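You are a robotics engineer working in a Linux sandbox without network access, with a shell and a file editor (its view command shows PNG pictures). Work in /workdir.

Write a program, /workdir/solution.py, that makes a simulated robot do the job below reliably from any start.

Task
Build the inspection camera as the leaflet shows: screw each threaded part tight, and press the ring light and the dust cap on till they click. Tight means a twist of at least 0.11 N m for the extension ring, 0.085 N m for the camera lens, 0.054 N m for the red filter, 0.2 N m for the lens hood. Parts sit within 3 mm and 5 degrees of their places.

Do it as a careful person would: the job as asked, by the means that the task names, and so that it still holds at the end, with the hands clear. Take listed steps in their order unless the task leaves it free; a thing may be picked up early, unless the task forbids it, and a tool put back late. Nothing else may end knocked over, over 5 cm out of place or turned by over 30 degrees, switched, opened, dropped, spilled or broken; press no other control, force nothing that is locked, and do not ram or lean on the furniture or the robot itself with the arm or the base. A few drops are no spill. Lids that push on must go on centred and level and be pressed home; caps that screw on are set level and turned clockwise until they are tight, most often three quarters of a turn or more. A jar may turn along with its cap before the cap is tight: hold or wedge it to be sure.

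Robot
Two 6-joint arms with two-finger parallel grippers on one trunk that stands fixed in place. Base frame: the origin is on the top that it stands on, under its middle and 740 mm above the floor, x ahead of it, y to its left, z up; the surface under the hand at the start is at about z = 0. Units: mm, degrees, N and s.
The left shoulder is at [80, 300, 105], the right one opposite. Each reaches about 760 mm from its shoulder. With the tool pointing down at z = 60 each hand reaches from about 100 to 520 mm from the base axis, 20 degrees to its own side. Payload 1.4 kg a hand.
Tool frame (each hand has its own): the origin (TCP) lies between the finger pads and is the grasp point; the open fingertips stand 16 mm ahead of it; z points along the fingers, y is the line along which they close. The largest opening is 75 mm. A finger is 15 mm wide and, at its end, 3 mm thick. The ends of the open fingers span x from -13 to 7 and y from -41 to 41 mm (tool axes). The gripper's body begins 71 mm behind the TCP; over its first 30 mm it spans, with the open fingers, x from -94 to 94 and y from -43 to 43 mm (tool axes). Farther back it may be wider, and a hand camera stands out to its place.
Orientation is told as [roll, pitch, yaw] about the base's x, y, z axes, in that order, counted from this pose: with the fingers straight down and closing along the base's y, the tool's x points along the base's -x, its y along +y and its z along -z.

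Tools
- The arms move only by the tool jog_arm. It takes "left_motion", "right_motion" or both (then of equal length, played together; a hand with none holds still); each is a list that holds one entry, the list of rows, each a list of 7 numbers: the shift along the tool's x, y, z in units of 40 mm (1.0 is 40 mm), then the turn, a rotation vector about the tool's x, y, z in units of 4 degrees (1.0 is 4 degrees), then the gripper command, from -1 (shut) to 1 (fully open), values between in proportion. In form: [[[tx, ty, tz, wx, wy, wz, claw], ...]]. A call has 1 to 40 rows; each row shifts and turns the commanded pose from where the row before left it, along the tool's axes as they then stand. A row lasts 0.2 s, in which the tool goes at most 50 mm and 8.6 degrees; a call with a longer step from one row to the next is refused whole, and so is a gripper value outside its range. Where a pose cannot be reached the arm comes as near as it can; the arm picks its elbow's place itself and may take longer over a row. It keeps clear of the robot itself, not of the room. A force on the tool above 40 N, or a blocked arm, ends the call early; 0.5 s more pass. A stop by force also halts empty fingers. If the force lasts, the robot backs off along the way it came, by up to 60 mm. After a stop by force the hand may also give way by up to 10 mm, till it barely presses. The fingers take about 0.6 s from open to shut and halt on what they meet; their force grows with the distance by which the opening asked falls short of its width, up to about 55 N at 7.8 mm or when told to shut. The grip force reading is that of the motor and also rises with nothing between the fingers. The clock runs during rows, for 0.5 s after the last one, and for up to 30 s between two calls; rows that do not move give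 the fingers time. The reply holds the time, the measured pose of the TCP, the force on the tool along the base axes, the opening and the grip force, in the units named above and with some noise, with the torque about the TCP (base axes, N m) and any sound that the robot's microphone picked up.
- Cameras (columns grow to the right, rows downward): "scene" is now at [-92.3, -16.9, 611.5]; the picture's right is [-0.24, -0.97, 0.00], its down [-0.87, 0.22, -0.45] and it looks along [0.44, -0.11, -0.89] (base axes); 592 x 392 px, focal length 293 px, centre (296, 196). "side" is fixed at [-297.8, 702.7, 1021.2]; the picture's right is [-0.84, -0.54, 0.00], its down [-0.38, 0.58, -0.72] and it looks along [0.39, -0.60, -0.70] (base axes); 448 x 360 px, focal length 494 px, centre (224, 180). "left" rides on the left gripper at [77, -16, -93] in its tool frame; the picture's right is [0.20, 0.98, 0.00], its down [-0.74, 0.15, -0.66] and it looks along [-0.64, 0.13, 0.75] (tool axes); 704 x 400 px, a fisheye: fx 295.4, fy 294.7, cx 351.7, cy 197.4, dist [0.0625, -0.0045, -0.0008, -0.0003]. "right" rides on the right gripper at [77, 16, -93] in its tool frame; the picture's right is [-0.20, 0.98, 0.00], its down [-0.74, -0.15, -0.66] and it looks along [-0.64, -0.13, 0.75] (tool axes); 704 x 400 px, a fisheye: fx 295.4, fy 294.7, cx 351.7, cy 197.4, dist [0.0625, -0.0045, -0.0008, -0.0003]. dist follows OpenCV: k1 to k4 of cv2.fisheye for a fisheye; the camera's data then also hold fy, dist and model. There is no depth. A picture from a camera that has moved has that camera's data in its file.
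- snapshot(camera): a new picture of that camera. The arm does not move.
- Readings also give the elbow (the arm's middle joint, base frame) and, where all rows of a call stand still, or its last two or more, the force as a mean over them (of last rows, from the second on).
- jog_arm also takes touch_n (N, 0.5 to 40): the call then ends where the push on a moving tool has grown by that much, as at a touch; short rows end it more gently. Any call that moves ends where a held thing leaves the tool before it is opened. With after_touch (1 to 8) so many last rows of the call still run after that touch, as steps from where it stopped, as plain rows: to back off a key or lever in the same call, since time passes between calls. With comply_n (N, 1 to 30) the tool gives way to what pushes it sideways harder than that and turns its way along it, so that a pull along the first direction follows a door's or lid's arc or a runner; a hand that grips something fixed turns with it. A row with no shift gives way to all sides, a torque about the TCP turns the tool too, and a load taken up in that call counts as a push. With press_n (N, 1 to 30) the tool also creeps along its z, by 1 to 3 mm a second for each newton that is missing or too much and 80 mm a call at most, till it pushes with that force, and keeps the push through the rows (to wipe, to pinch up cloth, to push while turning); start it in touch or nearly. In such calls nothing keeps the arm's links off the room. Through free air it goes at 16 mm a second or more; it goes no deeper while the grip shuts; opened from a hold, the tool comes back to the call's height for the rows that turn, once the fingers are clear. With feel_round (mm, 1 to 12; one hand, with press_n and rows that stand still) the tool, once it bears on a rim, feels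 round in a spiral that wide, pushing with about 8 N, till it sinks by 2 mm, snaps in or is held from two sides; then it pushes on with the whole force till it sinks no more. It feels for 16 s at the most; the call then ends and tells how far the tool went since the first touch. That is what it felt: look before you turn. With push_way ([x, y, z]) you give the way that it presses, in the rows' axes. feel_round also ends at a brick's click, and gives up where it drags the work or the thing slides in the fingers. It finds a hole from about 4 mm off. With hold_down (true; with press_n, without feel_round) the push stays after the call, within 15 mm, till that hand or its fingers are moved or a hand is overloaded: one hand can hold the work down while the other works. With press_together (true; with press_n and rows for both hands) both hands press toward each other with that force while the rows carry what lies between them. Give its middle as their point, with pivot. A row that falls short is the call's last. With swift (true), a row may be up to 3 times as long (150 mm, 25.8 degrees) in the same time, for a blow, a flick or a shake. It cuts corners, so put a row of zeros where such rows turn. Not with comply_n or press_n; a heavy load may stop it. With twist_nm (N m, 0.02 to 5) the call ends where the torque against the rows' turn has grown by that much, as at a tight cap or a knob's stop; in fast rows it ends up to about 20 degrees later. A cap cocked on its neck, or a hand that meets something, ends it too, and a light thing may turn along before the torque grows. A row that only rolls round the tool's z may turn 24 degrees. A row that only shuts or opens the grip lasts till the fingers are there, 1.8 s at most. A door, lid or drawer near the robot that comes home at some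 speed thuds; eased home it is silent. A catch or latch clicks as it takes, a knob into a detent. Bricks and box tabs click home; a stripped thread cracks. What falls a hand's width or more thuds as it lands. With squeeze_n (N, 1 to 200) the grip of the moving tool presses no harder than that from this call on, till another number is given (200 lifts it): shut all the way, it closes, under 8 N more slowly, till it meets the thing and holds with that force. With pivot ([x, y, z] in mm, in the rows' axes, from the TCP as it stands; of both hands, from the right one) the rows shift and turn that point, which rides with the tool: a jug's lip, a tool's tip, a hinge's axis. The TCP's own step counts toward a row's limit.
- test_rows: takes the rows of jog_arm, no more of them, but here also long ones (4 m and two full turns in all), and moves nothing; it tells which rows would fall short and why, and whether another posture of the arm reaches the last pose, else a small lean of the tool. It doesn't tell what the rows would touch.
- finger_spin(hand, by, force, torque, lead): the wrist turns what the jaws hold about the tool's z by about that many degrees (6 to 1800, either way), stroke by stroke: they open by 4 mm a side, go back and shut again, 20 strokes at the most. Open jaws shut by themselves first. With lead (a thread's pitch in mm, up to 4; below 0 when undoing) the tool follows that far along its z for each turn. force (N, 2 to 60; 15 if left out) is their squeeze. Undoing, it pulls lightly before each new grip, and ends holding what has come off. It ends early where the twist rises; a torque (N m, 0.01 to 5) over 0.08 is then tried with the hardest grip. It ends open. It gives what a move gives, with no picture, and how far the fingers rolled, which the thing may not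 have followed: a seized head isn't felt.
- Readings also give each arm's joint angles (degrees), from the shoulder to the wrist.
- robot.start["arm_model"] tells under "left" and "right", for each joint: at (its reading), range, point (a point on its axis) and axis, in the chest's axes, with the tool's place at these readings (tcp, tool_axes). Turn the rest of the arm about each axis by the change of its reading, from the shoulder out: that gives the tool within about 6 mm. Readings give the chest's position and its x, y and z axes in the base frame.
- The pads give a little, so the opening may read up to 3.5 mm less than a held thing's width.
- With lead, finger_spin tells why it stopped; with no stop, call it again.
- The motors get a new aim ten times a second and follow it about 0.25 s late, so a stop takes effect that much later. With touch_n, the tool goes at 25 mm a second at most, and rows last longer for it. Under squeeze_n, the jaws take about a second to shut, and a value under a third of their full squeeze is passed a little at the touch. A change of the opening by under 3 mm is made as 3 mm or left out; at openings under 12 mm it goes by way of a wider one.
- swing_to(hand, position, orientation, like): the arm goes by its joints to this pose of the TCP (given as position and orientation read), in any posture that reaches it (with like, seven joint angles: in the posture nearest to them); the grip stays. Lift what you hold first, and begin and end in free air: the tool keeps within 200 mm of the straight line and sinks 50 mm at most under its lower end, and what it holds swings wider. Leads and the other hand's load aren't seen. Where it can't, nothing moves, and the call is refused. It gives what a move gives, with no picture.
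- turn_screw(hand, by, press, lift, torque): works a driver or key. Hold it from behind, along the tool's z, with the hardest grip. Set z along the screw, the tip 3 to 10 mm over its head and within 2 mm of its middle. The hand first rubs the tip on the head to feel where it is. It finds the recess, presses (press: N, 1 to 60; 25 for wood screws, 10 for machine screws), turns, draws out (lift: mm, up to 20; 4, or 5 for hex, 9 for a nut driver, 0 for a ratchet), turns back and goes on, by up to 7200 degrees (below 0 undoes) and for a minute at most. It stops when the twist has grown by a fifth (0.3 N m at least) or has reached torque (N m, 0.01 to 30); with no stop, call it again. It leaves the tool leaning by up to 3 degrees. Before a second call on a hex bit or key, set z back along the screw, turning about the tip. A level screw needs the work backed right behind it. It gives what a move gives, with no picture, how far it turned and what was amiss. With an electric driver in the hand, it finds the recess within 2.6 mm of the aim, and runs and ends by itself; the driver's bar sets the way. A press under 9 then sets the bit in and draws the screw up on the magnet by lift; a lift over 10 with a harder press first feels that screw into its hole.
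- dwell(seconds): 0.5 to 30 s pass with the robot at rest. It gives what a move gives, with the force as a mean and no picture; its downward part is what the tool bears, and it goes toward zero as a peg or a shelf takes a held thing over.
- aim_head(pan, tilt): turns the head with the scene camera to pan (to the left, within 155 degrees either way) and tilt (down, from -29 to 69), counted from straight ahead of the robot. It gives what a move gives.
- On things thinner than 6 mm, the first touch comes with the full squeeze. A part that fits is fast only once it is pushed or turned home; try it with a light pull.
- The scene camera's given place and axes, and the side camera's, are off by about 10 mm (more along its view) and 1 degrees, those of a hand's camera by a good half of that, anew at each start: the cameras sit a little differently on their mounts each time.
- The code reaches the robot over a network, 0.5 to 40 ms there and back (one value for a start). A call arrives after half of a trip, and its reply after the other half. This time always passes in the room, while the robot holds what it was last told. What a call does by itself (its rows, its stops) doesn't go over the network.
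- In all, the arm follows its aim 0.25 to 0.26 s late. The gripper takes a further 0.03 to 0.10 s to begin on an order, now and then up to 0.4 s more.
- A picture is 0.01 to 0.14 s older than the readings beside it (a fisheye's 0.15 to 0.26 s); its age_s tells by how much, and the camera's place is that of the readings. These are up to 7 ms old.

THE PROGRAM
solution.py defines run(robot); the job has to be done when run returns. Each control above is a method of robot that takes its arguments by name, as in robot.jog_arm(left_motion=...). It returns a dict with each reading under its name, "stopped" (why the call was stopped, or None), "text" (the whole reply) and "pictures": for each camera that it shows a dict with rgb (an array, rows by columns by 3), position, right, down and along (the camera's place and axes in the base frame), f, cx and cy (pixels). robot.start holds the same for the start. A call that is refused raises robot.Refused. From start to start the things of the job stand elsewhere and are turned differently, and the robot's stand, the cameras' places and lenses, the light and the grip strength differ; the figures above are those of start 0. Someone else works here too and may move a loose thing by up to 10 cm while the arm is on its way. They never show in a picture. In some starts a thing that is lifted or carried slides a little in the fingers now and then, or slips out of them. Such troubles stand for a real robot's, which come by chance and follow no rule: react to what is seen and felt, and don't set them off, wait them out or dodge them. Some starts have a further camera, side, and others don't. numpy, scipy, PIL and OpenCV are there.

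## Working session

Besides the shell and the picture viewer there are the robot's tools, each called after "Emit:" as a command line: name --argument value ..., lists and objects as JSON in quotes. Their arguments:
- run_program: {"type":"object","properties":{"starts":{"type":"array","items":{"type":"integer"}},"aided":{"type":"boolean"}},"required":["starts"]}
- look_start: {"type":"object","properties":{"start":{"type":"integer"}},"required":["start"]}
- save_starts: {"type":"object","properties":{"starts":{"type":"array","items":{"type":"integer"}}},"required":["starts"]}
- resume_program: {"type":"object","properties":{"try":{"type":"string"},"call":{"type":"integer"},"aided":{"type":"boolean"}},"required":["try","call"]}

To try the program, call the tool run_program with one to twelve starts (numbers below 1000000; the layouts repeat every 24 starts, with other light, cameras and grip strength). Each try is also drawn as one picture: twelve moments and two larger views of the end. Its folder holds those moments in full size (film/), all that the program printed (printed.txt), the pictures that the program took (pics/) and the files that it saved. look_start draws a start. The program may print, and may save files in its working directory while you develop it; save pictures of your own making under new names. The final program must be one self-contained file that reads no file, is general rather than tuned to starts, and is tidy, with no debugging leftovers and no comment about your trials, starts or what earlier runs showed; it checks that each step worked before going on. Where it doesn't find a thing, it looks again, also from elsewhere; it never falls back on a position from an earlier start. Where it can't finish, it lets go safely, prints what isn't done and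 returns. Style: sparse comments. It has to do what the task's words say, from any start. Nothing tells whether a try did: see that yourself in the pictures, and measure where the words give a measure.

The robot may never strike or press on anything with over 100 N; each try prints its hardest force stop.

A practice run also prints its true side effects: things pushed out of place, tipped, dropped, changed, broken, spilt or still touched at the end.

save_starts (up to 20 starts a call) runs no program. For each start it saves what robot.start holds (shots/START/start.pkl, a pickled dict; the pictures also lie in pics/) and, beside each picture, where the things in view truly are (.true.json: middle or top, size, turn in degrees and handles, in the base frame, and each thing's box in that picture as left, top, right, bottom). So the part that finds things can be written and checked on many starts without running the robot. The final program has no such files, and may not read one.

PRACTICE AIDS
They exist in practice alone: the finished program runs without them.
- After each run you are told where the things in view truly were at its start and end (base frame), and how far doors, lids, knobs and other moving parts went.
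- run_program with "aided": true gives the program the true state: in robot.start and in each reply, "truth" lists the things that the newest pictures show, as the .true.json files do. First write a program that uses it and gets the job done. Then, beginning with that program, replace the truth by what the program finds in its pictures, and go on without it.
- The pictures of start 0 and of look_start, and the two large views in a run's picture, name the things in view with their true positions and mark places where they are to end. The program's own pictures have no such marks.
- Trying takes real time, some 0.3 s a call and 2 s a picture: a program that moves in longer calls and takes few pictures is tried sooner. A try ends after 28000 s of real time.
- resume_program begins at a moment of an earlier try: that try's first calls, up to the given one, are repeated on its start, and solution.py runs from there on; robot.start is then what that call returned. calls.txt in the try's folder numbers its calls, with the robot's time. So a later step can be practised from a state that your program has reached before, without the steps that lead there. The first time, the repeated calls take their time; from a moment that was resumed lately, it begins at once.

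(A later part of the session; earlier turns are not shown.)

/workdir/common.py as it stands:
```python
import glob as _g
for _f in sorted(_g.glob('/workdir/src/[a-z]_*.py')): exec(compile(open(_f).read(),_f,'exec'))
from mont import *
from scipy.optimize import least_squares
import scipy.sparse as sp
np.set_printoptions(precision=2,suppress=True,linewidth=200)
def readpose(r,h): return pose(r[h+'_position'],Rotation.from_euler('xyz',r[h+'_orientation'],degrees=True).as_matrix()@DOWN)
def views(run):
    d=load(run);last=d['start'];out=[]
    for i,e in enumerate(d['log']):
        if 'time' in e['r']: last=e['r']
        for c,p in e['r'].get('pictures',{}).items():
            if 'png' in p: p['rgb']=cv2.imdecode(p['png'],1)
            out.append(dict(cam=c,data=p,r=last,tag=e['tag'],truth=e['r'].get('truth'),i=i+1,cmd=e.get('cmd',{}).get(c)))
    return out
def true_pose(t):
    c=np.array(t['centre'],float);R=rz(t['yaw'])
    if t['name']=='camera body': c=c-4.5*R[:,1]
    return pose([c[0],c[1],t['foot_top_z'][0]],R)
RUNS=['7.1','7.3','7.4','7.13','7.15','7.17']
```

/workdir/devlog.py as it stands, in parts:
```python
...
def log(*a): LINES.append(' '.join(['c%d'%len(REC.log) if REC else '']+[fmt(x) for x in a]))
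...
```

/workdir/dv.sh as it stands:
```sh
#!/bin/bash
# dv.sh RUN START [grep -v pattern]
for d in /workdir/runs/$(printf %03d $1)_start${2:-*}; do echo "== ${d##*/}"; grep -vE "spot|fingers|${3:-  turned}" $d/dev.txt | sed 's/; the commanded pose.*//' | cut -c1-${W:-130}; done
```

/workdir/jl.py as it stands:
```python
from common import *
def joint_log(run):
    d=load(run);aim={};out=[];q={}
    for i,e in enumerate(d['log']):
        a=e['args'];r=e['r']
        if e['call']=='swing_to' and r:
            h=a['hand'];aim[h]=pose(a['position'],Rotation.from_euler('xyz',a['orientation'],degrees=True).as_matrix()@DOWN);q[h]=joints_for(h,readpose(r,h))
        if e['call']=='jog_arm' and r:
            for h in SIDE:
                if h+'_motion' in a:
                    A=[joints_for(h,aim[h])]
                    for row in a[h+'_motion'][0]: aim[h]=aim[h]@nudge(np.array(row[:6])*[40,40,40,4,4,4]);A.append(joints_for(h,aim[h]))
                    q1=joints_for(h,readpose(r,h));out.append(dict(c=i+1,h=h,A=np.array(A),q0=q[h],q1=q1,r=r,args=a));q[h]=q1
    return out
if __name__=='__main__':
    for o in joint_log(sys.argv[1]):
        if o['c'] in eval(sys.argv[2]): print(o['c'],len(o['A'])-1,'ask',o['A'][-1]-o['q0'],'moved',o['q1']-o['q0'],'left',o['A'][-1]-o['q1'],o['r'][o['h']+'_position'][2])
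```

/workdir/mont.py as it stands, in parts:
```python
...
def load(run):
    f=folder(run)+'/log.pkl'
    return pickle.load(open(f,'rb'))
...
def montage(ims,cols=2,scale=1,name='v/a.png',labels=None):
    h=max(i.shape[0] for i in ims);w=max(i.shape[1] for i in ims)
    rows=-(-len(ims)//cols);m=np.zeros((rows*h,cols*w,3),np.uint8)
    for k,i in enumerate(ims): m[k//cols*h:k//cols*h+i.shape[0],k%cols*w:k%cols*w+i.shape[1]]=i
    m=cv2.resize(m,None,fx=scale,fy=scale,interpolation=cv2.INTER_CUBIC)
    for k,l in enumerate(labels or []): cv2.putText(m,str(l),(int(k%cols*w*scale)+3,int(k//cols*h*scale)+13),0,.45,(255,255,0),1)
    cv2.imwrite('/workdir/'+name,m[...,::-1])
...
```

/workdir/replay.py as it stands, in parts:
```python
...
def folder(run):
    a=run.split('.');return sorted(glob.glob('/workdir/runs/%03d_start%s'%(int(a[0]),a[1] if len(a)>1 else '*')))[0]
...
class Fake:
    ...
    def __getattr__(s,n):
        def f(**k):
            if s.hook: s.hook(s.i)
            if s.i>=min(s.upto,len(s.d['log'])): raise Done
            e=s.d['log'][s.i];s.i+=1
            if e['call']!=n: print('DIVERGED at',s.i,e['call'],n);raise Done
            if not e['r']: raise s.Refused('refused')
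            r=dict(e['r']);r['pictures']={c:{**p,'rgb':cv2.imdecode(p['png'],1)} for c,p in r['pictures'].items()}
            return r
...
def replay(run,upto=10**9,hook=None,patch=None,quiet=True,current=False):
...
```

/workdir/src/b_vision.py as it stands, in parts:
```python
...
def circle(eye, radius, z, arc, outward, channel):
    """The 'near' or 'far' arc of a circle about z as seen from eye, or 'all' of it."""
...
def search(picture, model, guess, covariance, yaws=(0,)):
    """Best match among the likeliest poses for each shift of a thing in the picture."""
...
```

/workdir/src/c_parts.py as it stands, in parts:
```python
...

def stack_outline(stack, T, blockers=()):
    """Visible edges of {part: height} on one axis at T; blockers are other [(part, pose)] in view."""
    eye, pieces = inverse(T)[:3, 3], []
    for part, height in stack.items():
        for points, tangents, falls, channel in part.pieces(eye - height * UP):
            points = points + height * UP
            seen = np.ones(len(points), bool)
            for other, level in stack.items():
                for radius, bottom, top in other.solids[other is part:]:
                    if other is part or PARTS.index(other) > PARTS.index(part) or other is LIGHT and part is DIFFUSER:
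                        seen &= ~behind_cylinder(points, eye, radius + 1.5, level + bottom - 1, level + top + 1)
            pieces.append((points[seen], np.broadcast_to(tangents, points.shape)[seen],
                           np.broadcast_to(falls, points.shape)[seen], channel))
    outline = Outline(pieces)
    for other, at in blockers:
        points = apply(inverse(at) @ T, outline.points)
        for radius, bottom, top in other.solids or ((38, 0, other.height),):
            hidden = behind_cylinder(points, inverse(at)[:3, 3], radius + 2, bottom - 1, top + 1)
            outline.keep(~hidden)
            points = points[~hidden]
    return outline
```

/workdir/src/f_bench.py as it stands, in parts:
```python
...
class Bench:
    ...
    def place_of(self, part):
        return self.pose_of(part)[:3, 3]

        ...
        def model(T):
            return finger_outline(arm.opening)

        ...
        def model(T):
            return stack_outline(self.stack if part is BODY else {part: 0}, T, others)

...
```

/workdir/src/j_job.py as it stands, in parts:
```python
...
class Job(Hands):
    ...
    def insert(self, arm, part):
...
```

```bash
cd /workdir; W=150 ./dv.sh 18 '*' '  turned|over|down|stirred|deep|done|MOUNTED|unsettled|picked|press|snap'
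```

```text
== 018_start0
c49 carried camera body right [172.00 -26.00 0.00]
c139 TROUBLE the camera body is not where it was ring 213,-47,44 y-48 t0 | body 213,-47,0 y-118 t0
c155 tight after 83.00
c232 tight after 1155.63
c328 tight after 1143.76
c471 tight after 1083.39
c503 carried dust cap left [316.00 6.00 0.00]
c539 END body 216,-40,0 y-30 t0 | ring 216,-40,44 y40 t0 | lens 216,-40,56 y-39 t0 | filter 216,-40,91 y155 t0 | light 216,-40,42 y44 t0 | ring 215,-4
== 018_start10
c80 carried extension ring left [220.00 -170.00 0.00]
c163 tight after 1105.06
c168 resync [-0.31 1.57 -1.01 2.25 1.05 -0.90]
c254 tight after 1143.31
c337 tight after 1143.60
c398 carried diffuser ring right [220.00 -202.00 0.00]
c423 resync [-1.16 -0.94 0.68 0.58 -0.18 0.20]
c503 tight after 1094.28
c508 resync [-1.13 -1.40 0.71 -0.62 0.36 0.28]
c526 carried dust cap left [188.00 86.00 0.00]
c562 END body 195,-44,0 y-165 t0 | ring 195,-44,44 y-166 t0 | lens 195,-44,56 y-121 t0 | filter 195,-44,91 y-135 t0 | light 195,-43,42 y-154 t0 | ring
== 018_start11
c48 carried extension ring left [236.00 70.00 0.00]
c134 tight after 1155.04
c219 tight after 1166.22
c313 tight after 1144.96
c380 carried camera body right [252.00 -138.00 0.00]
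c402 carried camera body right [236.00 -122.00 0.00]
c423 carried camera body right [252.00 -122.00 0.00]
c452 carried camera body right [252.00 -106.00 0.00]
c481 carried camera body right [236.00 -106.00 0.00]
c506 carried camera body right [252.00 -106.00 0.00]
c509 END body 249,-112,0 y145 t0 | ring 249,-112,44 y-122 t0 | lens 249,-112,56 y-157 t0 | filter 249,-112,91 y52 t0 | light 249,-111,42 y-34 t2 | rin
== 018_start12
c111 tight after 1094.26
c210 tight after 1142.98
c234   ! jog_arm  {'right hand out of reach, approached as far as the arm can': "row 3 (row 3: the arm would meet the robot's body; short by 4.0 mm an
c235 TROUBLE the right arm was halted filter 8,149,0 y48 t0 | body 275,122,0 y-148 t0
c330 tight after 1155.10
c336 TROUBLE the ring light is not where it was light -2,-128,0 y-132 t0 | body 285,121,0 y121 t0
c402 carried diffuser ring right [284.00 -42.00 0.00]
c453 carried lens hood right [284.00 -42.00 0.00]
c548 tight after 1154.91
c586 END body 295,122,0 y76 t0 | ring 296,121,44 y110 t0 | lens 296,121,56 y35 t0 | filter 296,121,91 y139 t0 | light 296,121,42 y-150 t0 | ring 296,1
== 018_start14
c127 tight after 1143.99
c229 tight after 1142.19
c240   ! jog_arm  {'right hand out of reach, approached as far as the arm can': "row 2 (row 2: the arm would meet the robot's body; short by 5.0 mm an
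c241 TROUBLE the right arm was halted filter 126,143,0 y-66 t0 | body 223,-187,0 y18 t0
c249   ! jog_arm  {'right hand out of reach, approached as far as the arm can': "row 1 (row 1: the arm would meet the robot's body; short by 5.0 mm an
c250 TROUBLE the right arm was halted filter 126,143,0 y-66 t0 | body 223,-187,0 y18 t0
c259   ! jog_arm  {'right hand out of reach, approached as far as the arm can': "row 1 (row 1: the arm would meet the robot's body; short by 6.0 mm an
c260 TROUBLE the right arm was halted filter 126,143,0 y-66 t0 | body 223,-187,0 y18 t0
c268   ! jog_arm  {'right hand out of reach, approached as far as the arm can': "row 1 (row 1: the arm would meet the robot's body; short by 6.0 mm an
c269 TROUBLE the right arm was halted filter 126,143,0 y-66 t0 | body 223,-187,0 y18 t0
c277   ! jog_arm  {'right hand out of reach, approached as far as the arm can': "row 1 (row 1: the arm would meet the robot's body; short by 4.0 mm an
c278 TROUBLE the right arm was halted filter 126,143,0 y-66 t0 | body 223,-187,0 y18 t0
c286   ! jog_arm  {'right hand out of reach, approached as far as the arm can': "row 1 (row 1: the arm would meet the robot's body; short by 5.0 mm an
c287 TROUBLE the right arm was halted filter 126,143,0 y-66 t0 | body 223,-187,0 y18 t0
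c293 END body 223,-187,0 y18 t0 | ring 223,-187,44 y-61 t0 | lens 223,-187,56 y127 t0 | filter 126,143,0 y-66 t0 | light 115,-150,0 y-151 t0 | ring 24
== 018_start2
c52 carried camera body right [220.00 6.00 0.00]
c131 tight after 1093.67
c224 tight after 1154.79
c314 tight after 1083.23
c467 tight after 1090.24
c502 END body 228,2,0 y106 t0 | ring 228,2,44 y87 t0 | lens 228,2,56 y-7 t0 | filter 228,2,91 y-29 t0 | light 228,2,42 y-103 t0 | ring 228,2,94 y-101 
== 018_start5
c46 carried camera body right [156.00 -26.00 0.00]
c193 tight after 1143.70
c276 tight after 1144.02
c366 tight after 1155.63
c504 tight after 1104.06
c529 TROUBLE the camera body is not where it was cap 159,-34,121 y20 t1 | body 158,-35,0 y64 t0
c578 END body 157,-35,0 y64 t0 | ring 157,-34,44 y98 t0 | lens 157,-34,56 y-75 t0 | filter 157,-34,91 y165 t0 | light 157,-34,42 y49 t0 | ring 158,-35
== 018_start8
c69 carried camera body right [188.00 6.00 0.00]
c145 tight after 1082.99
c217 tight after 1082.87
c302 tight after 1144.64
c321 TROUBLE the camera body is not where it was light 195,-8,82 y-106 t2 | body 176,4,0 y-35 t23
c327   ! jog_arm stopped in row 9 (right hand): the held thing left the tool
c328 CRASH Traceback (most recent call last):
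  File "solution.py", line 1444, in build
    self.advance(part)
    ~~~~~~~~~~~~^^^^^^
  File "solution.py", line 1403, in advance
    self.present(arm, part)
    ~~~~~~~~~~~~^^^^^^^^^^^
  File "solution.py", line 1287, in present
    raise Lost(BODY)
<run_path>.Lost: the camera body is not where it was

During handling of the above exception, another exception occurred:

Traceback (most recent call last):
  File "solution.py", line 1494, in run
    try: main(REC)
         ~~~~^^^^^
  File "solution.py", line 1504, in main
    job=Job(robot);job.build()
                   ~~~~~~~~~^^
  File "solution.py", line 1447, in build
    self.travel(arm, arm.raised(self.carrying(arm, place, roll), 25))
    ~~~~~~~~~~~^^^^^^^^^^^^^^^^^^^^^^^^^^^^^^^^^^^^^^^^^^^^^^^^^^^^^^
  File "solution.py", line 1052, in travel
    arm.follow(Space(self, arm, points).route(T))
    ~~~~~~~~~~^^^^^^^^^^^^^^^^^^^^^^^^^^^^^^^^^^^
  File "solution.py", line 743, in follow
    self.send(list(aims) + [aims[-1]] * rest)
    ~~~~~~~~~^^^^^^^^^^^^^^^^^^^^^^^^^^^^^^^^
  File "solution.py", line 728, in send
    raise Lost(part)
<run_path>.Lost: the ring light is not where it was
```

```bash
cd /workdir && W=150 ./dv.sh 18 8 | sed -n '/c302/,/c328/p' | head -20; W=150 ./dv.sh 18 11 | sed -n '/c313/,/c402/p'; W=150 ./dv.sh 18 0 XXX | sed -n '/c49 /,/c159/p'; W=150 ./dv.sh 18 5 | sed -n '/c504/,$p'; python3 jl.py 18.8 "range(306,329)" | cut -c1-170
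```

```text
c302 tight after 1144.64
c302 done [1.2 -4.0 111.8] r26 F8 T 0.26 true -0,-0,91 t0 y26 | 186,-2 y-35
c306 MOUNTED filter 186,-2,91 y-9 t0 | body 186,-2,0 y-35 t0
c317 picked ring light right 60.00 0.00 53.20
c321 TROUBLE the camera body is not where it was light 195,-8,82 y-106 t2 | body 176,4,0 y-35 t23
c327   ! jog_arm stopped in row 9 (right hand): the held thing left the tool
c328 CRASH Traceback (most recent call last):
c313 tight after 1144.96
c313 done [6.9 4.6 117.7] r27 F7 T 0.30 true 1,-0,91 t0 y-94 | 245,-171 y95
c317 MOUNTED filter 246,-171,91 y1 t0 | body 245,-171,0 y95 t0
c327 picked ring light right 108.00 0.00 53.10
c344 over [-0.4 0.0 107.7] r109 F-1 T 0.01 true 3,2,105 t2 y-150 | 245,-171 y95
c345 down [1.2 0.5 101.2] r109 F-0 T -0.04 true 3,3,98 t2 y-149 | 245,-171 y95
c346 stirred [-2.0 -0.1 96.1] r91 F-2 T 0.02 true 1,3,94 t3 y-167 | 245,-171 y95
c347 deep [-0.5 -1.1 49.3] r108 F2 T -0.04 true 1,1,47 t2 y-150 | 245,-171 y95
c348 stirred [-1.5 -0.5 48.1] r79 F1 T 0.08 true 2,2,46 t3 y-178 | 245,-171 y95
c350   press 12 [-1.0 -0.0 76.9] r79 F11 T 0.00 true 2,2,44 t3 y-179 | 245,-171 y95
c351   press 18 [-1.1 -0.0 75.6] r79 F16 T 0.03 true 2,2,43 t3 y-179 | 245,-171 y95
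c352   ! jog_arm  {'heard': 'snap'}
c352   press 23 [-1.2 -0.2 73.2] r79 F21 T -0.04 true 2,1,42 t2 y-179 | 245,-171 y95
c352 done [-1.2 -0.2 73.2] r79 F21 T -0.04 true 2,1,42 t2 y-179 | 245,-171 y95
c356 MOUNTED light 247,-170,42 y-84 t2 | body 245,-171,0 y95 t0
c369 picked camera body right 60.75 0.00 55.80
c380 carried camera body right [252.00 -138.00 0.00]
c391 picked camera body right 98.94 0.00 55.80
c402 carried camera body right [236.00 -122.00 0.00]
c49 carried camera body right [172.00 -26.00 0.00]
c58 picked extension ring left 108.00 0.00 30.00
c67 over [-0.2 0.4 53.2] r108 F-2 T 0.02 true -0,1,53 t1 y71 | 176,-22 y78
c68 down [0.5 -0.2 47.3] r108 F2 T -0.02 true -0,1,47 t1 y70 | 176,-22 y78
c69 stirred [-0.2 -0.2 46.7] r91 F2 T 0.07 true -0,-0,46 t0 y53 | 177,-22 y78
c71   turned 72 p9 tw0.00 [-0.9 0.2 70.4] r19 F7 T 0.08 true -0,-0,46 t0 y-20 | 177,-22 y78
c72   turned 144 p9 tw-0.05 [-0.6 1.2 69.5] r-54 F10 T 0.07 true -0,-0,46 t0 y-92 | 177,-22 y78
c73   turned 198 p9 tw0.04 [0.3 1.2 68.9] r-108 F9 T 0.04 true -0,-0,46 t0 y-146 | 177,-22 y78
c83   turned 270 p9 tw0.08 [0.3 -0.3 68.1] r36 F6 T 0.06 true -0,0,46 t0 y144 | 178,-22 y76
c84   turned 342 p9 tw0.03 [-1.0 0.2 68.0] r-36 F10 T 0.07 true -0,0,46 t0 y72 | 178,-22 y76
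c85   turned 413 p9 tw0.11 [-0.9 1.3 67.3] r-107 F9 T 0.06 true -0,0,46 t0 y1 | 178,-22 y76
c97   turned 485 p9 tw0.03 [0.6 -0.7 68.3] r36 F7 T 0.03 true 1,0,45 t0 y-69 | 178,-22 y75
c98   turned 557 p9 tw-0.01 [-1.0 0.0 67.6] r-36 F10 T 0.06 true 1,0,45 t0 y-141 | 178,-22 y75
c99   turned 629 p9 tw0.06 [-0.5 2.1 67.0] r-107 F9 T 0.09 true 1,0,45 t0 y149 | 178,-22 y75
c106   turned 701 p9 tw0.03 [-0.4 0.0 67.9] r36 F7 T 0.10 true -0,-1,45 t1 y81 | 180,-21 y72
c107   turned 773 p9 tw-0.05 [0.1 1.2 67.6] r-36 F10 T 0.04 true -0,0,45 t0 y9 | 180,-22 y71
c108   turned 844 p9 tw0.05 [1.1 1.6 66.3] r-108 F10 T 0.05 true -0,0,45 t0 y-62 | 180,-22 y71
c118   turned 916 p9 tw0.01 [1.5 0.6 68.0] r36 F7 T 0.07 true -0,-0,44 t1 y-128 | 183,-22 y66
c119   turned 988 p9 tw-0.04 [0.7 1.5 67.3] r-36 F10 T 0.07 true -0,-0,44 t0 y161 | 183,-22 y65
c120   turned 1060 p9 tw0.08 [2.5 2.8 66.5] r-107 F9 T 0.11 true -0,-0,44 t0 y89 | 183,-22 y65
c128   turned 1132 p9 tw0.14 [13.7 -10.2 68.2] r36 F7 T 0.15 true -1,-1,44 t2 y77 | 201,-35 y7
c129   turned 1143 p14 tw0.16 [14.7 -12.9 67.6] r25 F12 T 0.25 true -0,0,44 t2 y72 | 201,-38 y1
c130   turned 1154 p19 tw0.13 [17.3 -16.5 66.5] r14 F17 T 0.20 true -0,0,44 t1 y70 | 204,-42 y-7
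c131   turned 1165 p24 tw0.08 [19.6 -21.6 65.6] r3 F21 T 0.25 true -1,0,44 t0 y71 | 207,-48 y-18
c132   turned 1176 p26 tw0.10 [19.1 -25.3 64.1] r-8 F23 T 0.29 true -1,-0,44 t1 y70 | 208,-54 y-28
c133   turned 1187 p26 tw-0.01 [18.7 -30.8 64.7] r-19 F21 T 0.15 true -1,0,44 t3 y70 | 207,-60 y-40
c134   turned 1259 p9 tw0.02 [-6.8 -26.4 67.3] r-89 F9 T 0.11 true -2,0,45 t4 y70 | 178,-56 y-114
c135   turned 1276 p9 tw-0.04 [-9.5 -20.9 67.1] r-106 F8 T 0.12 true -1,-0,44 t2 y70 | 173,-50 y-132
c139 TROUBLE the camera body is not where it was ring 213,-47,44 y-48 t0 | body 213,-47,0 y-118 t0
c154   turned 72 p9 tw0.31 [-0.6 2.3 68.3] r38 F8 T 0.21 true 0,1,44 t0 y70 | 217,-50 y173
c155   turned 83 p10 tw0.27 [-0.1 1.0 68.2] r27 F8 T 0.23 true -0,-0,44 t0 y70 | 217,-51 y162
c155 tight after 83.00
c155 done [-0.1 1.0 68.2] r27 F8 T 0.23 true -0,-0,44 t0 y70 | 217,-51 y162
c159 MOUNTED ring 217,-51,44 y-128 t0 | body 217,-51,0 y162 t0
c504 tight after 1104.06
c504 done [6.0 -5.0 116.5] r55 F24 T 0.37 true -0,-0,93 t0 y-3 | 158,-35 y65
c508 MOUNTED hood 158,-35,93 y61 t0 | body 158,-35,0 y64 t0
c523 picked dust cap left -60.00 0.00 20.50
c529 TROUBLE the camera body is not where it was cap 159,-34,121 y20 t1 | body 158,-35,0 y64 t0
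c551 picked dust cap left 108.00 0.00 20.50
c567 over [0.2 0.2 118.1] r108 F-0 T 0.01 true -0,2,118 t0 y-44 | 158,-35 y64
c568 down [-0.1 1.8 113.7] r108 F4 T 0.03 true -1,3,114 t0 y-44 | 158,-35 y64
c569 stirred [-1.1 0.1 111.4] r90 F1 T 0.02 true 1,1,111 t0 y-62 | 157,-35 y64
c571   ! jog_arm  {'heard': 'snap'}
c571   press 12 [-0.2 0.2 135.9] r90 F13 T 0.00 true -0,-0,110 t0 y-62 | 157,-35 y64
c571 done [-0.2 0.2 135.9] r90 F13 T 0.00 true -0,-0,110 t0 y-62 | 157,-35 y64
c575 MOUNTED cap 157,-34,110 y2 t0 | body 157,-35,0 y64 t0
c578 END body 157,-35,0 y64 t0 | ring 157,-34,44 y98 t0 | lens 157,-34,56 y-75 t0 | filter 157,-34,91 y165 t0 | light 157,-34,42 y49 t0 | ring 158,-35
308 30 ask [-102.48  -24.07   25.97   -0.1     2.09  -24.49] moved [-101.94  -22.58   24.89   -1.12    1.66  -23.64] left [-0.54 -1.49  1.08  1.02  0.43 -0.85] 141.6
310 15 ask [ 26.89 -22.41  25.64  -1.94  -0.26 -47.48] moved [ 26.78 -21.69  24.6   -2.81  -0.3  -46.36] left [ 0.11 -0.72  1.05  0.88  0.04 -1.11] 107.5
312 6 ask [ 0.38 -2.05  6.84 -5.7  -1.01  1.05] moved [ 0.09 -1.47  5.93 -4.45 -0.3   0.28] left [ 0.29 -0.58  0.91 -1.25 -0.71  0.76] 84.9
313 5 ask [ 0.02  1.18  0.39 -0.82  0.59  0.03] moved [-0.08  0.75  0.66 -0.5   0.22 -0.03] left [ 0.09  0.43 -0.28 -0.33  0.36  0.07] 81.0
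315 12 ask [ -0.4    4.1   10.16 -13.86  -0.13  -0.16] moved [ -0.35   3.45   9.52 -12.9   -0.06  -0.15] left [-0.04  0.65  0.64 -0.96 -0.07 -0.01] 31.6
317 2 ask [-0.04  0.65  0.64 -0.96 -0.07 -0.01] moved [-0.07  0.13  0.04 -0.1   0.07  0.04] left [ 0.02  0.53  0.6  -0.86 -0.14 -0.05] 31.2
318 6 ask [ 0.21 -3.28 -6.06  7.78 -0.01  0.41] moved [ 0.09 -2.16 -4.78  6.38 -0.01  0.06] left [ 0.12 -1.12 -1.28  1.4  -0.    0.34] 56.4
320 31 ask [ 82.68  33.88 -51.82  18.06  -0.41 -58.39] moved [ 82.13  33.35 -50.76  17.97   0.47 -57.52] left [ 0.55  0.53 -1.05  0.09 -0.88 -0.86] 148.3
322 4 ask [-0.06 -0.12 -0.41  0.19 -0.06 -0.14] moved [-0.2   0.05 -0.1   0.15  0.02  0.  ] left [ 0.14 -0.17 -0.31  0.04 -0.08 -0.14] 148.5
323 35 ask [-108.76  -13.52   15.55   -4.5    -0.12  104.86] moved [-108.25  -12.19   15.26   -3.91    0.07  103.83] left [-0.51 -1.33  0.3  -0.59 -0.19  1.03] 140.0
327 28 ask [  61.78   11.93    8.54  -19.87   -0.97 -102.76] moved [ 22.87   5.81   0.76  -6.62  -0.52 -33.98] left [ 38.91   6.12   7.78 -13.26  -0.44 -68.78] 110.9
```

```bash
cd /workdir && cat > tstat.py <<'EOF'
import re,glob,sys,numpy as np
for f in sorted(sum([glob.glob('runs/%03d_start*/dev.txt'%int(r)) for r in sys.argv[1].split(',')],[])):
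    seq=[]
    for l in open(f):
        m=re.search(r'turned (\d+) p(\d+) tw(\S+) \[(\S+) (\S+) (\S+)\] r(\S+) F(\S+) T (\S+) true \S+ t(\d+) y(\S+) \| (\S+),(\S+) y(\S+)',l)
        if m: seq.append([float(x) for x in m.groups()])
        if 'tight after' in l:
            a=np.array(seq);seq=[];free=a[a[:,0]<1000]
            if len(free)<3: continue
            end=a[a[:,0]>=1000];last=a[-1,10]
            print(f.split('/')[1][4:],'T %.2f..%.2f'%(free[:,8].min(),free[:,8].max()),'tw..%.2f'%free[:,2].max(),'off%.1f |'%np.hypot(free[:,3],free[:,4]).max(),' '.join('%d:%d/p%d/%.2f/%.0f'%(e[0],(e[10]-last)%360,e[1],e[8],np.hypot(e[3],e[4])) for e in end))
EOF
python3 tstat.py 18; grep -h " over " runs/018*/dev.txt | awk '{gsub(/[\[\]]/,""); split($11,t,","); printf "%s(%.1f %.1f %.1f %s) ", "", t[1]-$3, t[2]-$4, t[3]-$5, $12; if ($5>115) print ""}'
```

```text
start0 T 0.03..0.23 tw..0.31 off2.4 | 1060:19/p9/0.11/4 1132:7/p9/0.15/17 1143:2/p14/0.25/20 1154:0/p19/0.20/24 1165:1/p24/0.25/29 1176:0/p26/0.29/32 1187:0/p26/0.15/36 1259:0/p9/0.11/27 1276:0/p9/0.12/23
start0 T 0.00..0.08 tw..0.09 off1.7 | 1061:5/p9/0.20/1 1072:2/p14/0.14/4 1144:0/p9/0.27/3 1155:0/p10/0.25/3
start0 T 0.01..0.09 tw..0.14 off1.4 | 1060:5/p9/0.11/1 1132:359/p9/0.26/2 1143:0/p10/0.21/2
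start0 T 0.02..0.10 tw..0.16 off1.7 | 1050:14/p9/0.23/1 1061:10/p14/0.28/3 1072:4/p19/0.31/6 1083:0/p20/0.39/7
start10 T 0.04..0.08 tw..0.07 off4.5 | 1061:14/p9/0.21/4 1072:6/p14/0.18/2 1083:0/p19/0.26/5 1094:0/p24/0.46/7 1105:0/p25/0.43/9
start10 T 0.03..0.07 tw..0.11 off3.5 | 1049:12/p9/0.16/3 1060:7/p14/0.12/3 1132:1/p9/0.25/4 1143:0/p10/0.23/3
start10 T 0.00..0.06 tw..0.09 off2.5 | 1060:8/p9/0.10/3 1132:359/p9/0.23/3 1143:0/p10/0.29/2
start10 T 0.02..0.09 tw..0.08 off3.2 | 1061:21/p9/0.20/5 1072:14/p14/0.19/2 1083:7/p19/0.38/3 1094:0/p20/0.40/4
start11 T 0.03..0.09 tw..0.06 off2.3 | 1061:11/p9/0.13/2 1133:1/p9/0.20/3 1144:0/p14/0.31/4 1155:0/p15/0.26/3
start11 T 0.00..0.09 tw..0.04 off2.6 | 1061:5/p9/0.19/2 1133:0/p9/0.29/5 1144:0/p10/0.25/6 1155:1/p15/0.33/7 1166:0/p16/0.31/6
start11 T 0.00..0.07 tw..0.06 off8.3 | 1061:33/p9/0.02/3 1133:0/p9/0.21/7 1144:0/p10/0.30/8
start12 T 0.02..0.09 tw..0.09 off3.8 | 1061:12/p9/0.15/3 1072:2/p14/0.24/0 1083:0/p19/0.37/2 1094:0/p20/0.35/3
start12 T 0.02..0.08 tw..0.04 off4.6 | 1048:35/p9/0.03/5 1120:0/p9/0.23/5 1131:0/p14/0.28/5 1142:0/p15/0.36/6
start12 T 0.00..0.09 tw..0.10 off4.1 | 1061:5/p9/0.13/5 1133:0/p9/0.20/7 1144:0/p14/0.32/6 1155:0/p15/0.30/7
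start12 T 0.02..0.10 tw..0.13 off3.2 | 1049:66/p9/0.03/2 1121:18/p9/0.19/5 1132:11/p14/0.31/6 1143:4/p19/0.37/7 1154:0/p20/0.40/7
start14 T 0.01..0.10 tw..0.11 off2.8 | 1060:16/p9/0.13/2 1132:359/p9/0.25/5 1143:0/p10/0.21/7
start14 T 0.01..0.10 tw..0.09 off2.6 | 1059:15/p9/0.12/1 1131:0/p9/0.24/5 1142:0/p10/0.29/4
start2 T 0.02..0.08 tw..0.05 off3.5 | 1060:8/p9/0.21/1 1071:0/p14/0.22/2 1082:0/p19/0.30/2 1093:0/p20/0.39/4
start2 T 0.00..0.07 tw..0.06 off3.4 | 1060:6/p9/0.22/3 1071:1/p14/0.18/2 1143:359/p9/0.24/3 1154:0/p10/0.27/3
start2 T -0.02..0.08 tw..0.11 off3.2 | 1061:5/p9/0.14/3 1072:0/p14/0.30/1 1083:0/p15/0.29/2
start2 T 0.03..0.10 tw..0.14 off2.1 | 1046:24/p9/0.25/0 1057:19/p14/0.27/3 1068:11/p19/0.30/5 1079:5/p24/0.37/7 1090:0/p25/0.42/9
start5 T 0.01..0.11 tw..0.07 off1.4 | 1042:22/p9/0.08/1 1060:16/p9/0.19/9 1132:0/p9/0.22/2 1143:0/p10/0.27/2
start5 T 0.01..0.07 tw..0.05 off2.2 | 1061:5/p9/0.15/3 1133:0/p9/0.25/3 1144:0/p10/0.34/2
start5 T -0.01..0.06 tw..0.01 off2.4 | 1061:3/p9/0.11/3 1133:359/p9/0.27/2 1144:0/p14/0.31/3 1155:0/p15/0.35/3
start5 T 0.03..0.09 tw..0.07 off1.7 | 1049:25/p9/0.23/1 1060:23/p14/0.21/2 1071:17/p19/0.37/4 1082:10/p24/0.36/5 1093:4/p26/0.46/7 1104:0/p26/0.37/8
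start8 T 0.01..0.09 tw..0.07 off2.7 | 1060:10/p9/0.21/1 1071:4/p14/0.24/3 1082:0/p15/0.37/4
start8 T 0.00..0.07 tw..0.10 off2.8 | 1060:5/p9/0.18/1 1071:0/p14/0.36/1 1082:0/p15/0.33/1
start8 T 0.01..0.08 tw..0.12 off6.3 | 1061:12/p9/0.11/3 1133:0/p9/0.24/3 1144:0/p10/0.26/4
(0.2 0.6 -0.2 t1) (-0.1 0.8 0.3 t0) (-0.2 0.1 1.8 t0) (-0.8 -0.2 0.5 t0) (1.3 -0.8 1.3 t0) (0.4 -0.7 0.5 t0) (-0.6 0.2 0.9 t0) 
(-0.2 -0.9 1.0 t0) (-0.5 1.3 -3.1 t1) (-0.5 -0.8 0.6 t1) (-1.8 -0.8 1.6 t1) (0.3 -0.6 -0.4 t0) (-0.1 -0.8 0.6 t0) (-0.6 0.9 -0.8 t0) 
(-0.6 -0.7 1.9 t0) (0.5 -0.2 -0.8 t1) (0.3 -0.2 2.0 t0) (3.4 2.0 -2.7 t2) (-1.0 -1.1 1.9 t1) (-2.3 -0.6 -3.3 t3) (-0.4 0.1 -0.1 t1) (-2.5 -0.7 1.0 t0) (-1.1 -0.4 2.2 t0) (-0.7 0.7 0.6 t0) (-0.3 -0.5 -0.1 t0) 
(0.2 -0.1 2.8 t0) (-0.5 -1.5 0.0 t1) (-0.3 -0.1 1.9 t0) (-0.3 -0.7 -1.9 t0) (-0.7 0.4 0.2 t0) (0.1 -1.5 -0.2 t1) (0.3 -1.5 -0.1 t1) (-1.1 -1.3 0.0 t0) (0.2 -0.3 -0.3 t0) 
(-0.4 -2.8 0.6 t0) (0.4 -0.4 1.2 t1) (-2.3 1.0 0.7 t1) (0.1 0.3 0.2 t0) (-0.0 -0.9 0.0 t1) (0.6 -0.1 0.1 t0) (-0.2 1.8 -0.1 t0) 
(0.6 0.0 2.2 t0) (-0.3 -0.8 -0.3 t0) (-0.2 0.5 -1.8 t1) 
```

```bash
cd /workdir && python3 - <<'EOF'
import pickle,numpy as np
for s in (11,12,10,8,5):
    d=pickle.load(open('runs/018_start%d/log.pkl'%s,'rb'))
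    n=0
    for i,e in enumerate(d['log']):
        if e['call']=='test_rows':
            n+=1
            if n<4: print(s,i+1,e['r']['text'][:330].replace('\n',' | '))
    print(s,'tests',n)
EOF
```

```text
11 tests 0
12 215 left hand would fall short: row 2, 3 (row 2: the arm would meet the robot's body; short by 63.0 mm and 18.0 degrees; another posture of the arm reaches the last pose)
12 216 left hand would fall short: row 2, 3, 4, 5, 6, 7, 8, 9 (row 2: the arm would meet the robot's body; short by 63.0 mm and 18.0 degrees; another posture of the arm reaches the last pose)
12 217 left hand would fall short: row 2, 3, 4, 5, 6, 7, 8, 9 (row 2: the arm would meet the robot's body; short by 63.0 mm and 18.0 degrees; another posture of the arm reaches the last pose)
12 tests 12
10 27 right hand would fall short: row 4, 5, 6, 7, 8, 9 (row 4: the arm would meet the robot's body; short by 20.0 mm and 0.0 degrees; no clear posture reaches the last pose from here)
10 28 right hand would fall short: row 4, 5, 6, 7, 8, 9 (row 4: the arm would meet the robot's body; short by 23.0 mm and 0.0 degrees; no clear posture reaches the last pose from here)
10 29 right hand would fall short: row 3, 4, 5, 6, 7, 8, 9 (row 3: the arm would meet the robot's body; short by 4.0 mm and 1.0 degrees; no clear posture reaches the last pose from here)
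10 tests 34
8 307 every row is in reach
8 tests 1
5 27 left hand would fall short: row 2, 3, 4, 5, 6, 7, 8, 9 (row 2: the arm would meet the other arm; short by 188.0 mm and 45.0 degrees; another posture of the arm reaches the last pose)
5 28 left hand would fall short: row 2, 3, 4, 5, 6, 7, 8, 9 (row 2: the arm would meet the other arm; short by 188.0 mm and 45.0 degrees; no clear posture reaches the last pose from here; it does with the tool turned by [10.0, -11.0, 1.0] degrees about the base axes)
5 509 left hand would fall short: row 4, 5, 6, 7, 8, 9 (row 4: the arm would meet the robot's body; short by 17.0 mm and 0.0 degrees; no clear posture reaches the last pose from here; it does with the tool turned by [4.0, 15.0, 1.0] degrees about the base axes)
5 tests 8
```

```bash
cd /workdir && grep -h spot runs/018_start*/dev.txt | awk '{k=$3" "$4; v[k]=v[k]" "$5"@"$1} END{for(k in v) print k, v[k]}' | sed 's/@c12//g'; cat > /tmp/r.py <<'EOF'
import sys;sys.path.insert(0,'/workdir')
from replay import *
g=replay('18.11',13)
J=g['JOB']
for p in J.placed: print(p.name,J.place_of(p))
d=pickle.load(open(folder('18.11')+'/log.pkl','rb'))
print([k for k in d['log'][100]['r']])
for i in range(95,110):
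    if 'right_mean force' in d['log'][i]['r']: print(d['log'][i]['r']['text'][:900]);break
p=d['log'][11]['r']['pictures']['scene'];im=cv2.imdecode(p['png'],1)
cv2.imwrite('/workdir/v/a.png',cv2.resize(im[:,:,::-1],None,fx=1.6,fy=1.6))
EOF
export OMP_NUM_THREADS=1; python3 /tmp/r.py; grep -hE "MOUNTED light|END" runs/018_start{0,2,5,10,12}/dev.txt | sed 's/.*\(light [^|]*\).*/\1/;' | paste - - ; grep -hE "MOUNTED light|END" runs/018_start{0,2,5,10,12}/dev.txt | sed 's/.*\(body [^|]*\).*/\1/;' | paste - - 
```

```text
ring light  0.87 0.82 0.52 0.82 0.75@c343 0.73 0.91 0.87 0.34 0.28@c14 0.27@c16 0.02@c18 0.02@c20 0.03@c22 0.02@c24 0.16@c26 0.16@c28 0.20@c32 0.38@c34
dust cap  0.99 0.98 0.97 0.99 0.95 0.93 0.71 0.96
lens hood  0.89 0.74 0.92 0.92 0.89 0.84 0.74 0.89
red filter  0.83 0.92 0.86 0.99 0.90 0.69 0.32 0.71
camera body  0.73 0.60@c146 0.78 0.64 0.71 0.60 0.71 0.66 0.19@c534 0.71 0.60@c326
diffuser ring  0.84 0.94 0.32 0.84 0.89 0.95 0.93 0.87
camera lens  0.84 0.79 0.79 0.68 0.70 0.74 0.79 0.82
extension ring  0.86 0.89 0.79 0.84 0.72 0.72 0.67 0.83
camera body [ 222. -150.    0.]
extension ring [344. 172.   0.]
dust cap [ 350. -260.    0.]
red filter [234.  12.   0.]
diffuser ring [ 490. -210.    0.]
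lens hood [ 268. -242.    0.]
ring light [ 358. -344.    0.]
camera lens [154. 126.   0.]
['stopped', 'text', 'time', 'left_position', 'left_orientation', 'left_ft_force', 'left_ft_torque', 'left_opening', 'left_gripper_force', 'left_joint angles', 'left_elbow', 'right_position', 'right_orientation', 'right_ft_force', 'right_ft_torque', 'right_opening', 'right_gripper_force', 'right_joint angles', 'right_elbow', "right joints allow a turn about the tool's z of", 'chest position', 'chest axes', 'head pan, tilt', 'truth', 'pictures']
time: 185.8
left_position: [228.8, 426.9, 140.1]
left_orientation: [0.7, 2.9, 36.4]
left_ft_force: [0.1, -0.5, -0.5]
left_mean force: [0.04, -0.07, -0.19]
left_ft_torque: [-0.05, -0.01, -0.02]
left_opening: 52.8
left_gripper_force: 0.1
left_joint angles: [-36.4, -1.1, 0.0, 102.8, 81.1, 90.7, 0.0]
left_elbow: [72.1, 309.1, 369.0]
right_position: [227.9, -160.6, 69.5]
right_orientation: [-0.3, 0.8, 147.0]
right_ft_force: [-0.1, -0.3, 0.8]
right_mean force: [-0.01, -0.13, -0.26]
right_ft_torque: [-0.02, -0.02, 0.01]
right_opening: 30.0
right_gripper_force: 51.5
right_joint angles: [51.8, -12.9, 0.0, 128.9, 63.6, 90.8, -95.2]
right_elbow: [35.9, -331.1, 362.0]
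right joints allow a turn about the tool's z of: [230.0, -20.0]
chest position: [-0.2, -0.1, 105.0]
chest axes: [[1.0, 0.0, 0.0], [0.0, 1.0, 0.0], [0.0, 0.0, 1.0]]
head pan, tilt: [0.0, 61.9]
light 219,-46,42 y72 t0 	light 216,-40,42 y44 t0 
light 230,-5,42 y-72 t0 	light 228,2,42 y-103 t0 
light 149,-27,42 y89 t0 	light 157,-34,42 y49 t0 
light 193,-45,42 y-132 t0 	light 195,-43,42 y-154 t0 
light 285,121,42 y-103 t0 	light 296,121,42 y-150 t0 
body 219,-46,0 y-4 t0	body 216,-40,0 y-30 t0 
body 230,-5,0 y130 t0	body 228,2,0 y106 t0 
body 149,-27,0 y93 t0	body 157,-35,0 y64 t0 
body 193,-45,0 y-146 t0	body 195,-44,0 y-165 t0 
body 285,121,0 y120 t0	body 295,122,0 y76 t0 
```

View /workdir/v/a.png

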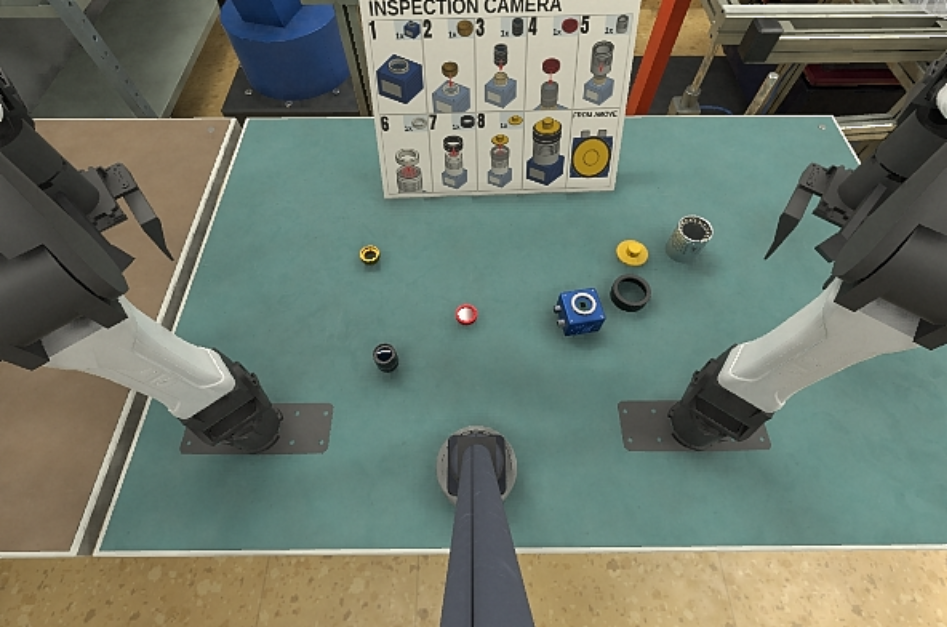

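```bash
cd /workdir && cat > fm.py <<'EOF'
# python3 fm.py "RUN.START:calls RUN.START:calls" [cols] [scale] [crop] [nodots]
from mont import *
cols=int(sys.argv[2]) if len(sys.argv)>2 else 3;z=float(sys.argv[3]) if len(sys.argv)>3 else 1.5
crop=eval('np.s_['+(sys.argv[4] if len(sys.argv)>4 and sys.argv[4] else '60:330,215:485')+']')
ims=[];lb=[]
for item in sys.argv[1].split():
  run,sel=item.split(':');d=load(run)
  for c in np.ravel(eval(sel)):
    e=d['log'][c-1] if c<=len(d['log']) else {'call':''}
    if e['call']!='snapshot': continue
    p=list(e['r']['pictures'].values())[0];im=cv2.imdecode(p['png'],1)[crop]
    im=cv2.resize((255*(im/255.)**.75).astype(np.uint8),None,fx=z,fy=z,interpolation=cv2.INTER_CUBIC);s=str(c)
    for f in e.get('fits',[]) if len(sys.argv)<6 else []:
        for u in f['uv'][::2]: cv2.circle(im,tuple(np.rint((u-[crop[1].start or 0,crop[0].start or 0]+.5)*z-.5).astype(int).tolist()),1,(255,0,255) if f['taken'] else (255,60,0),-1)
    fs=e.get('fits',[]);fs=fs[:1]+fs[1:][-1:]
    s+=''.join(' %s %.2f/%d/%.0f%s'%(f['name'].split()[-1][:4],f['support'],f['count'],f['surprise'],'' if f['taken'] else 'X') for f in fs)
    ims.append(np.ascontiguousarray(im[::-1,::-1] if 'scene' not in e['r']['pictures'] else im));lb.append(s)
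montage(ims,cols,labels=lb);print(len(ims))
EOF
python3 fm.py "18.8:319,321 18.11:range(329,345) 18.5:range(527,530)" 3 1.5
```

```text
8
```

View /workdir/v/a.png

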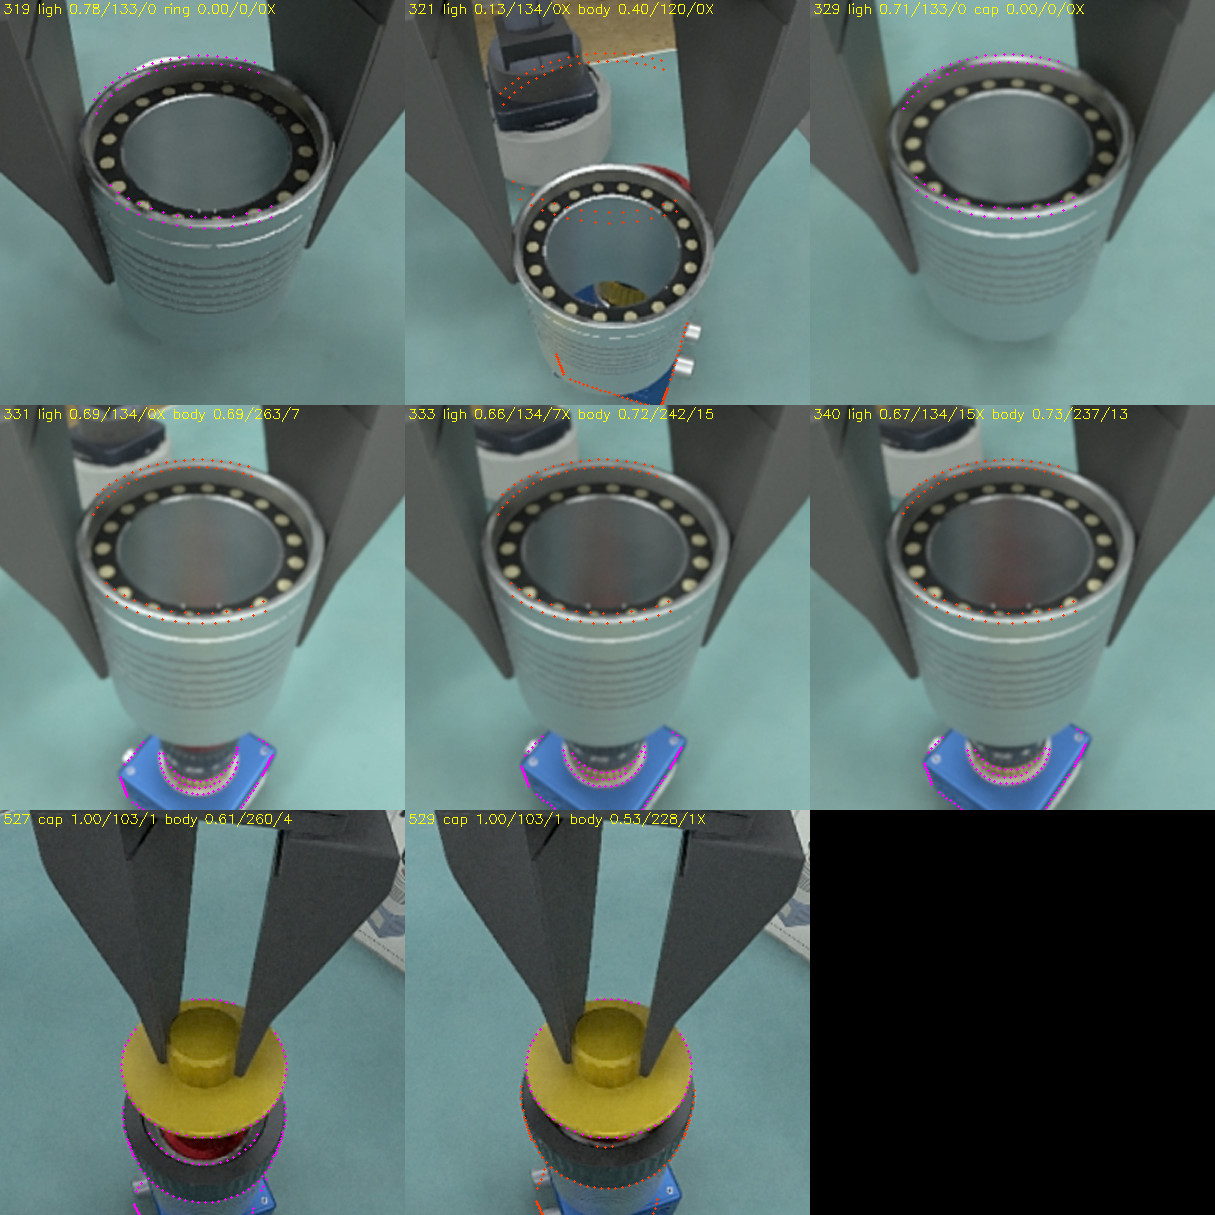

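```bash
cd /workdir && mkdir -p sets && cat > dump.py <<'EOF'
import sys,inspect
from replay import *
for run in sys.argv[1:]:
    out=[]
    def patch(g):
        so=g['stack_outline'];last={}
        def so2(stack,T,blockers=()):
            last['a']=({p.name:h for p,h in stack.items()},[(p.name,t) for p,t in blockers]);return so(stack,T,blockers)
        g['stack_outline']=so2
        def lf(picture,part,model,fit,taken,belief):
            if fit.count<30: return
            model(fit.pose);J=g['JOB'];R=g['REC']
            p=list(R.log[-1]['r']['pictures'].values())[0]
            out.append(dict(run=run,call=len(R.log),pic=p,usable=cv2.imencode('.png',picture.usable)[1],part=part.name,stack=last['a'][0],blockers=last['a'][1],pose=fit.pose,support=fit.support,taken=taken,held=any(a.holding is part for a in J.arms)))
        g['log_fit']=lf
    replay(run,patch=patch)
    pickle.dump(out,open('sets/%s.pkl'%run,'wb'));print(run,len(out))
EOF
export OMP_NUM_THREADS=1; time ( (python3 dump.py 18.0 18.2 18.5 18.8 &  python3 dump.py 18.10 18.11 18.12 18.14; wait) )
```

```text
18.10 210
18.11 148
18.12 156
18.14 114
18.0 239
18.2 233
18.5 245
CRASH
18.8 137
real	1m42.891s
user	3m13.590s
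sys	0m2.775s
```

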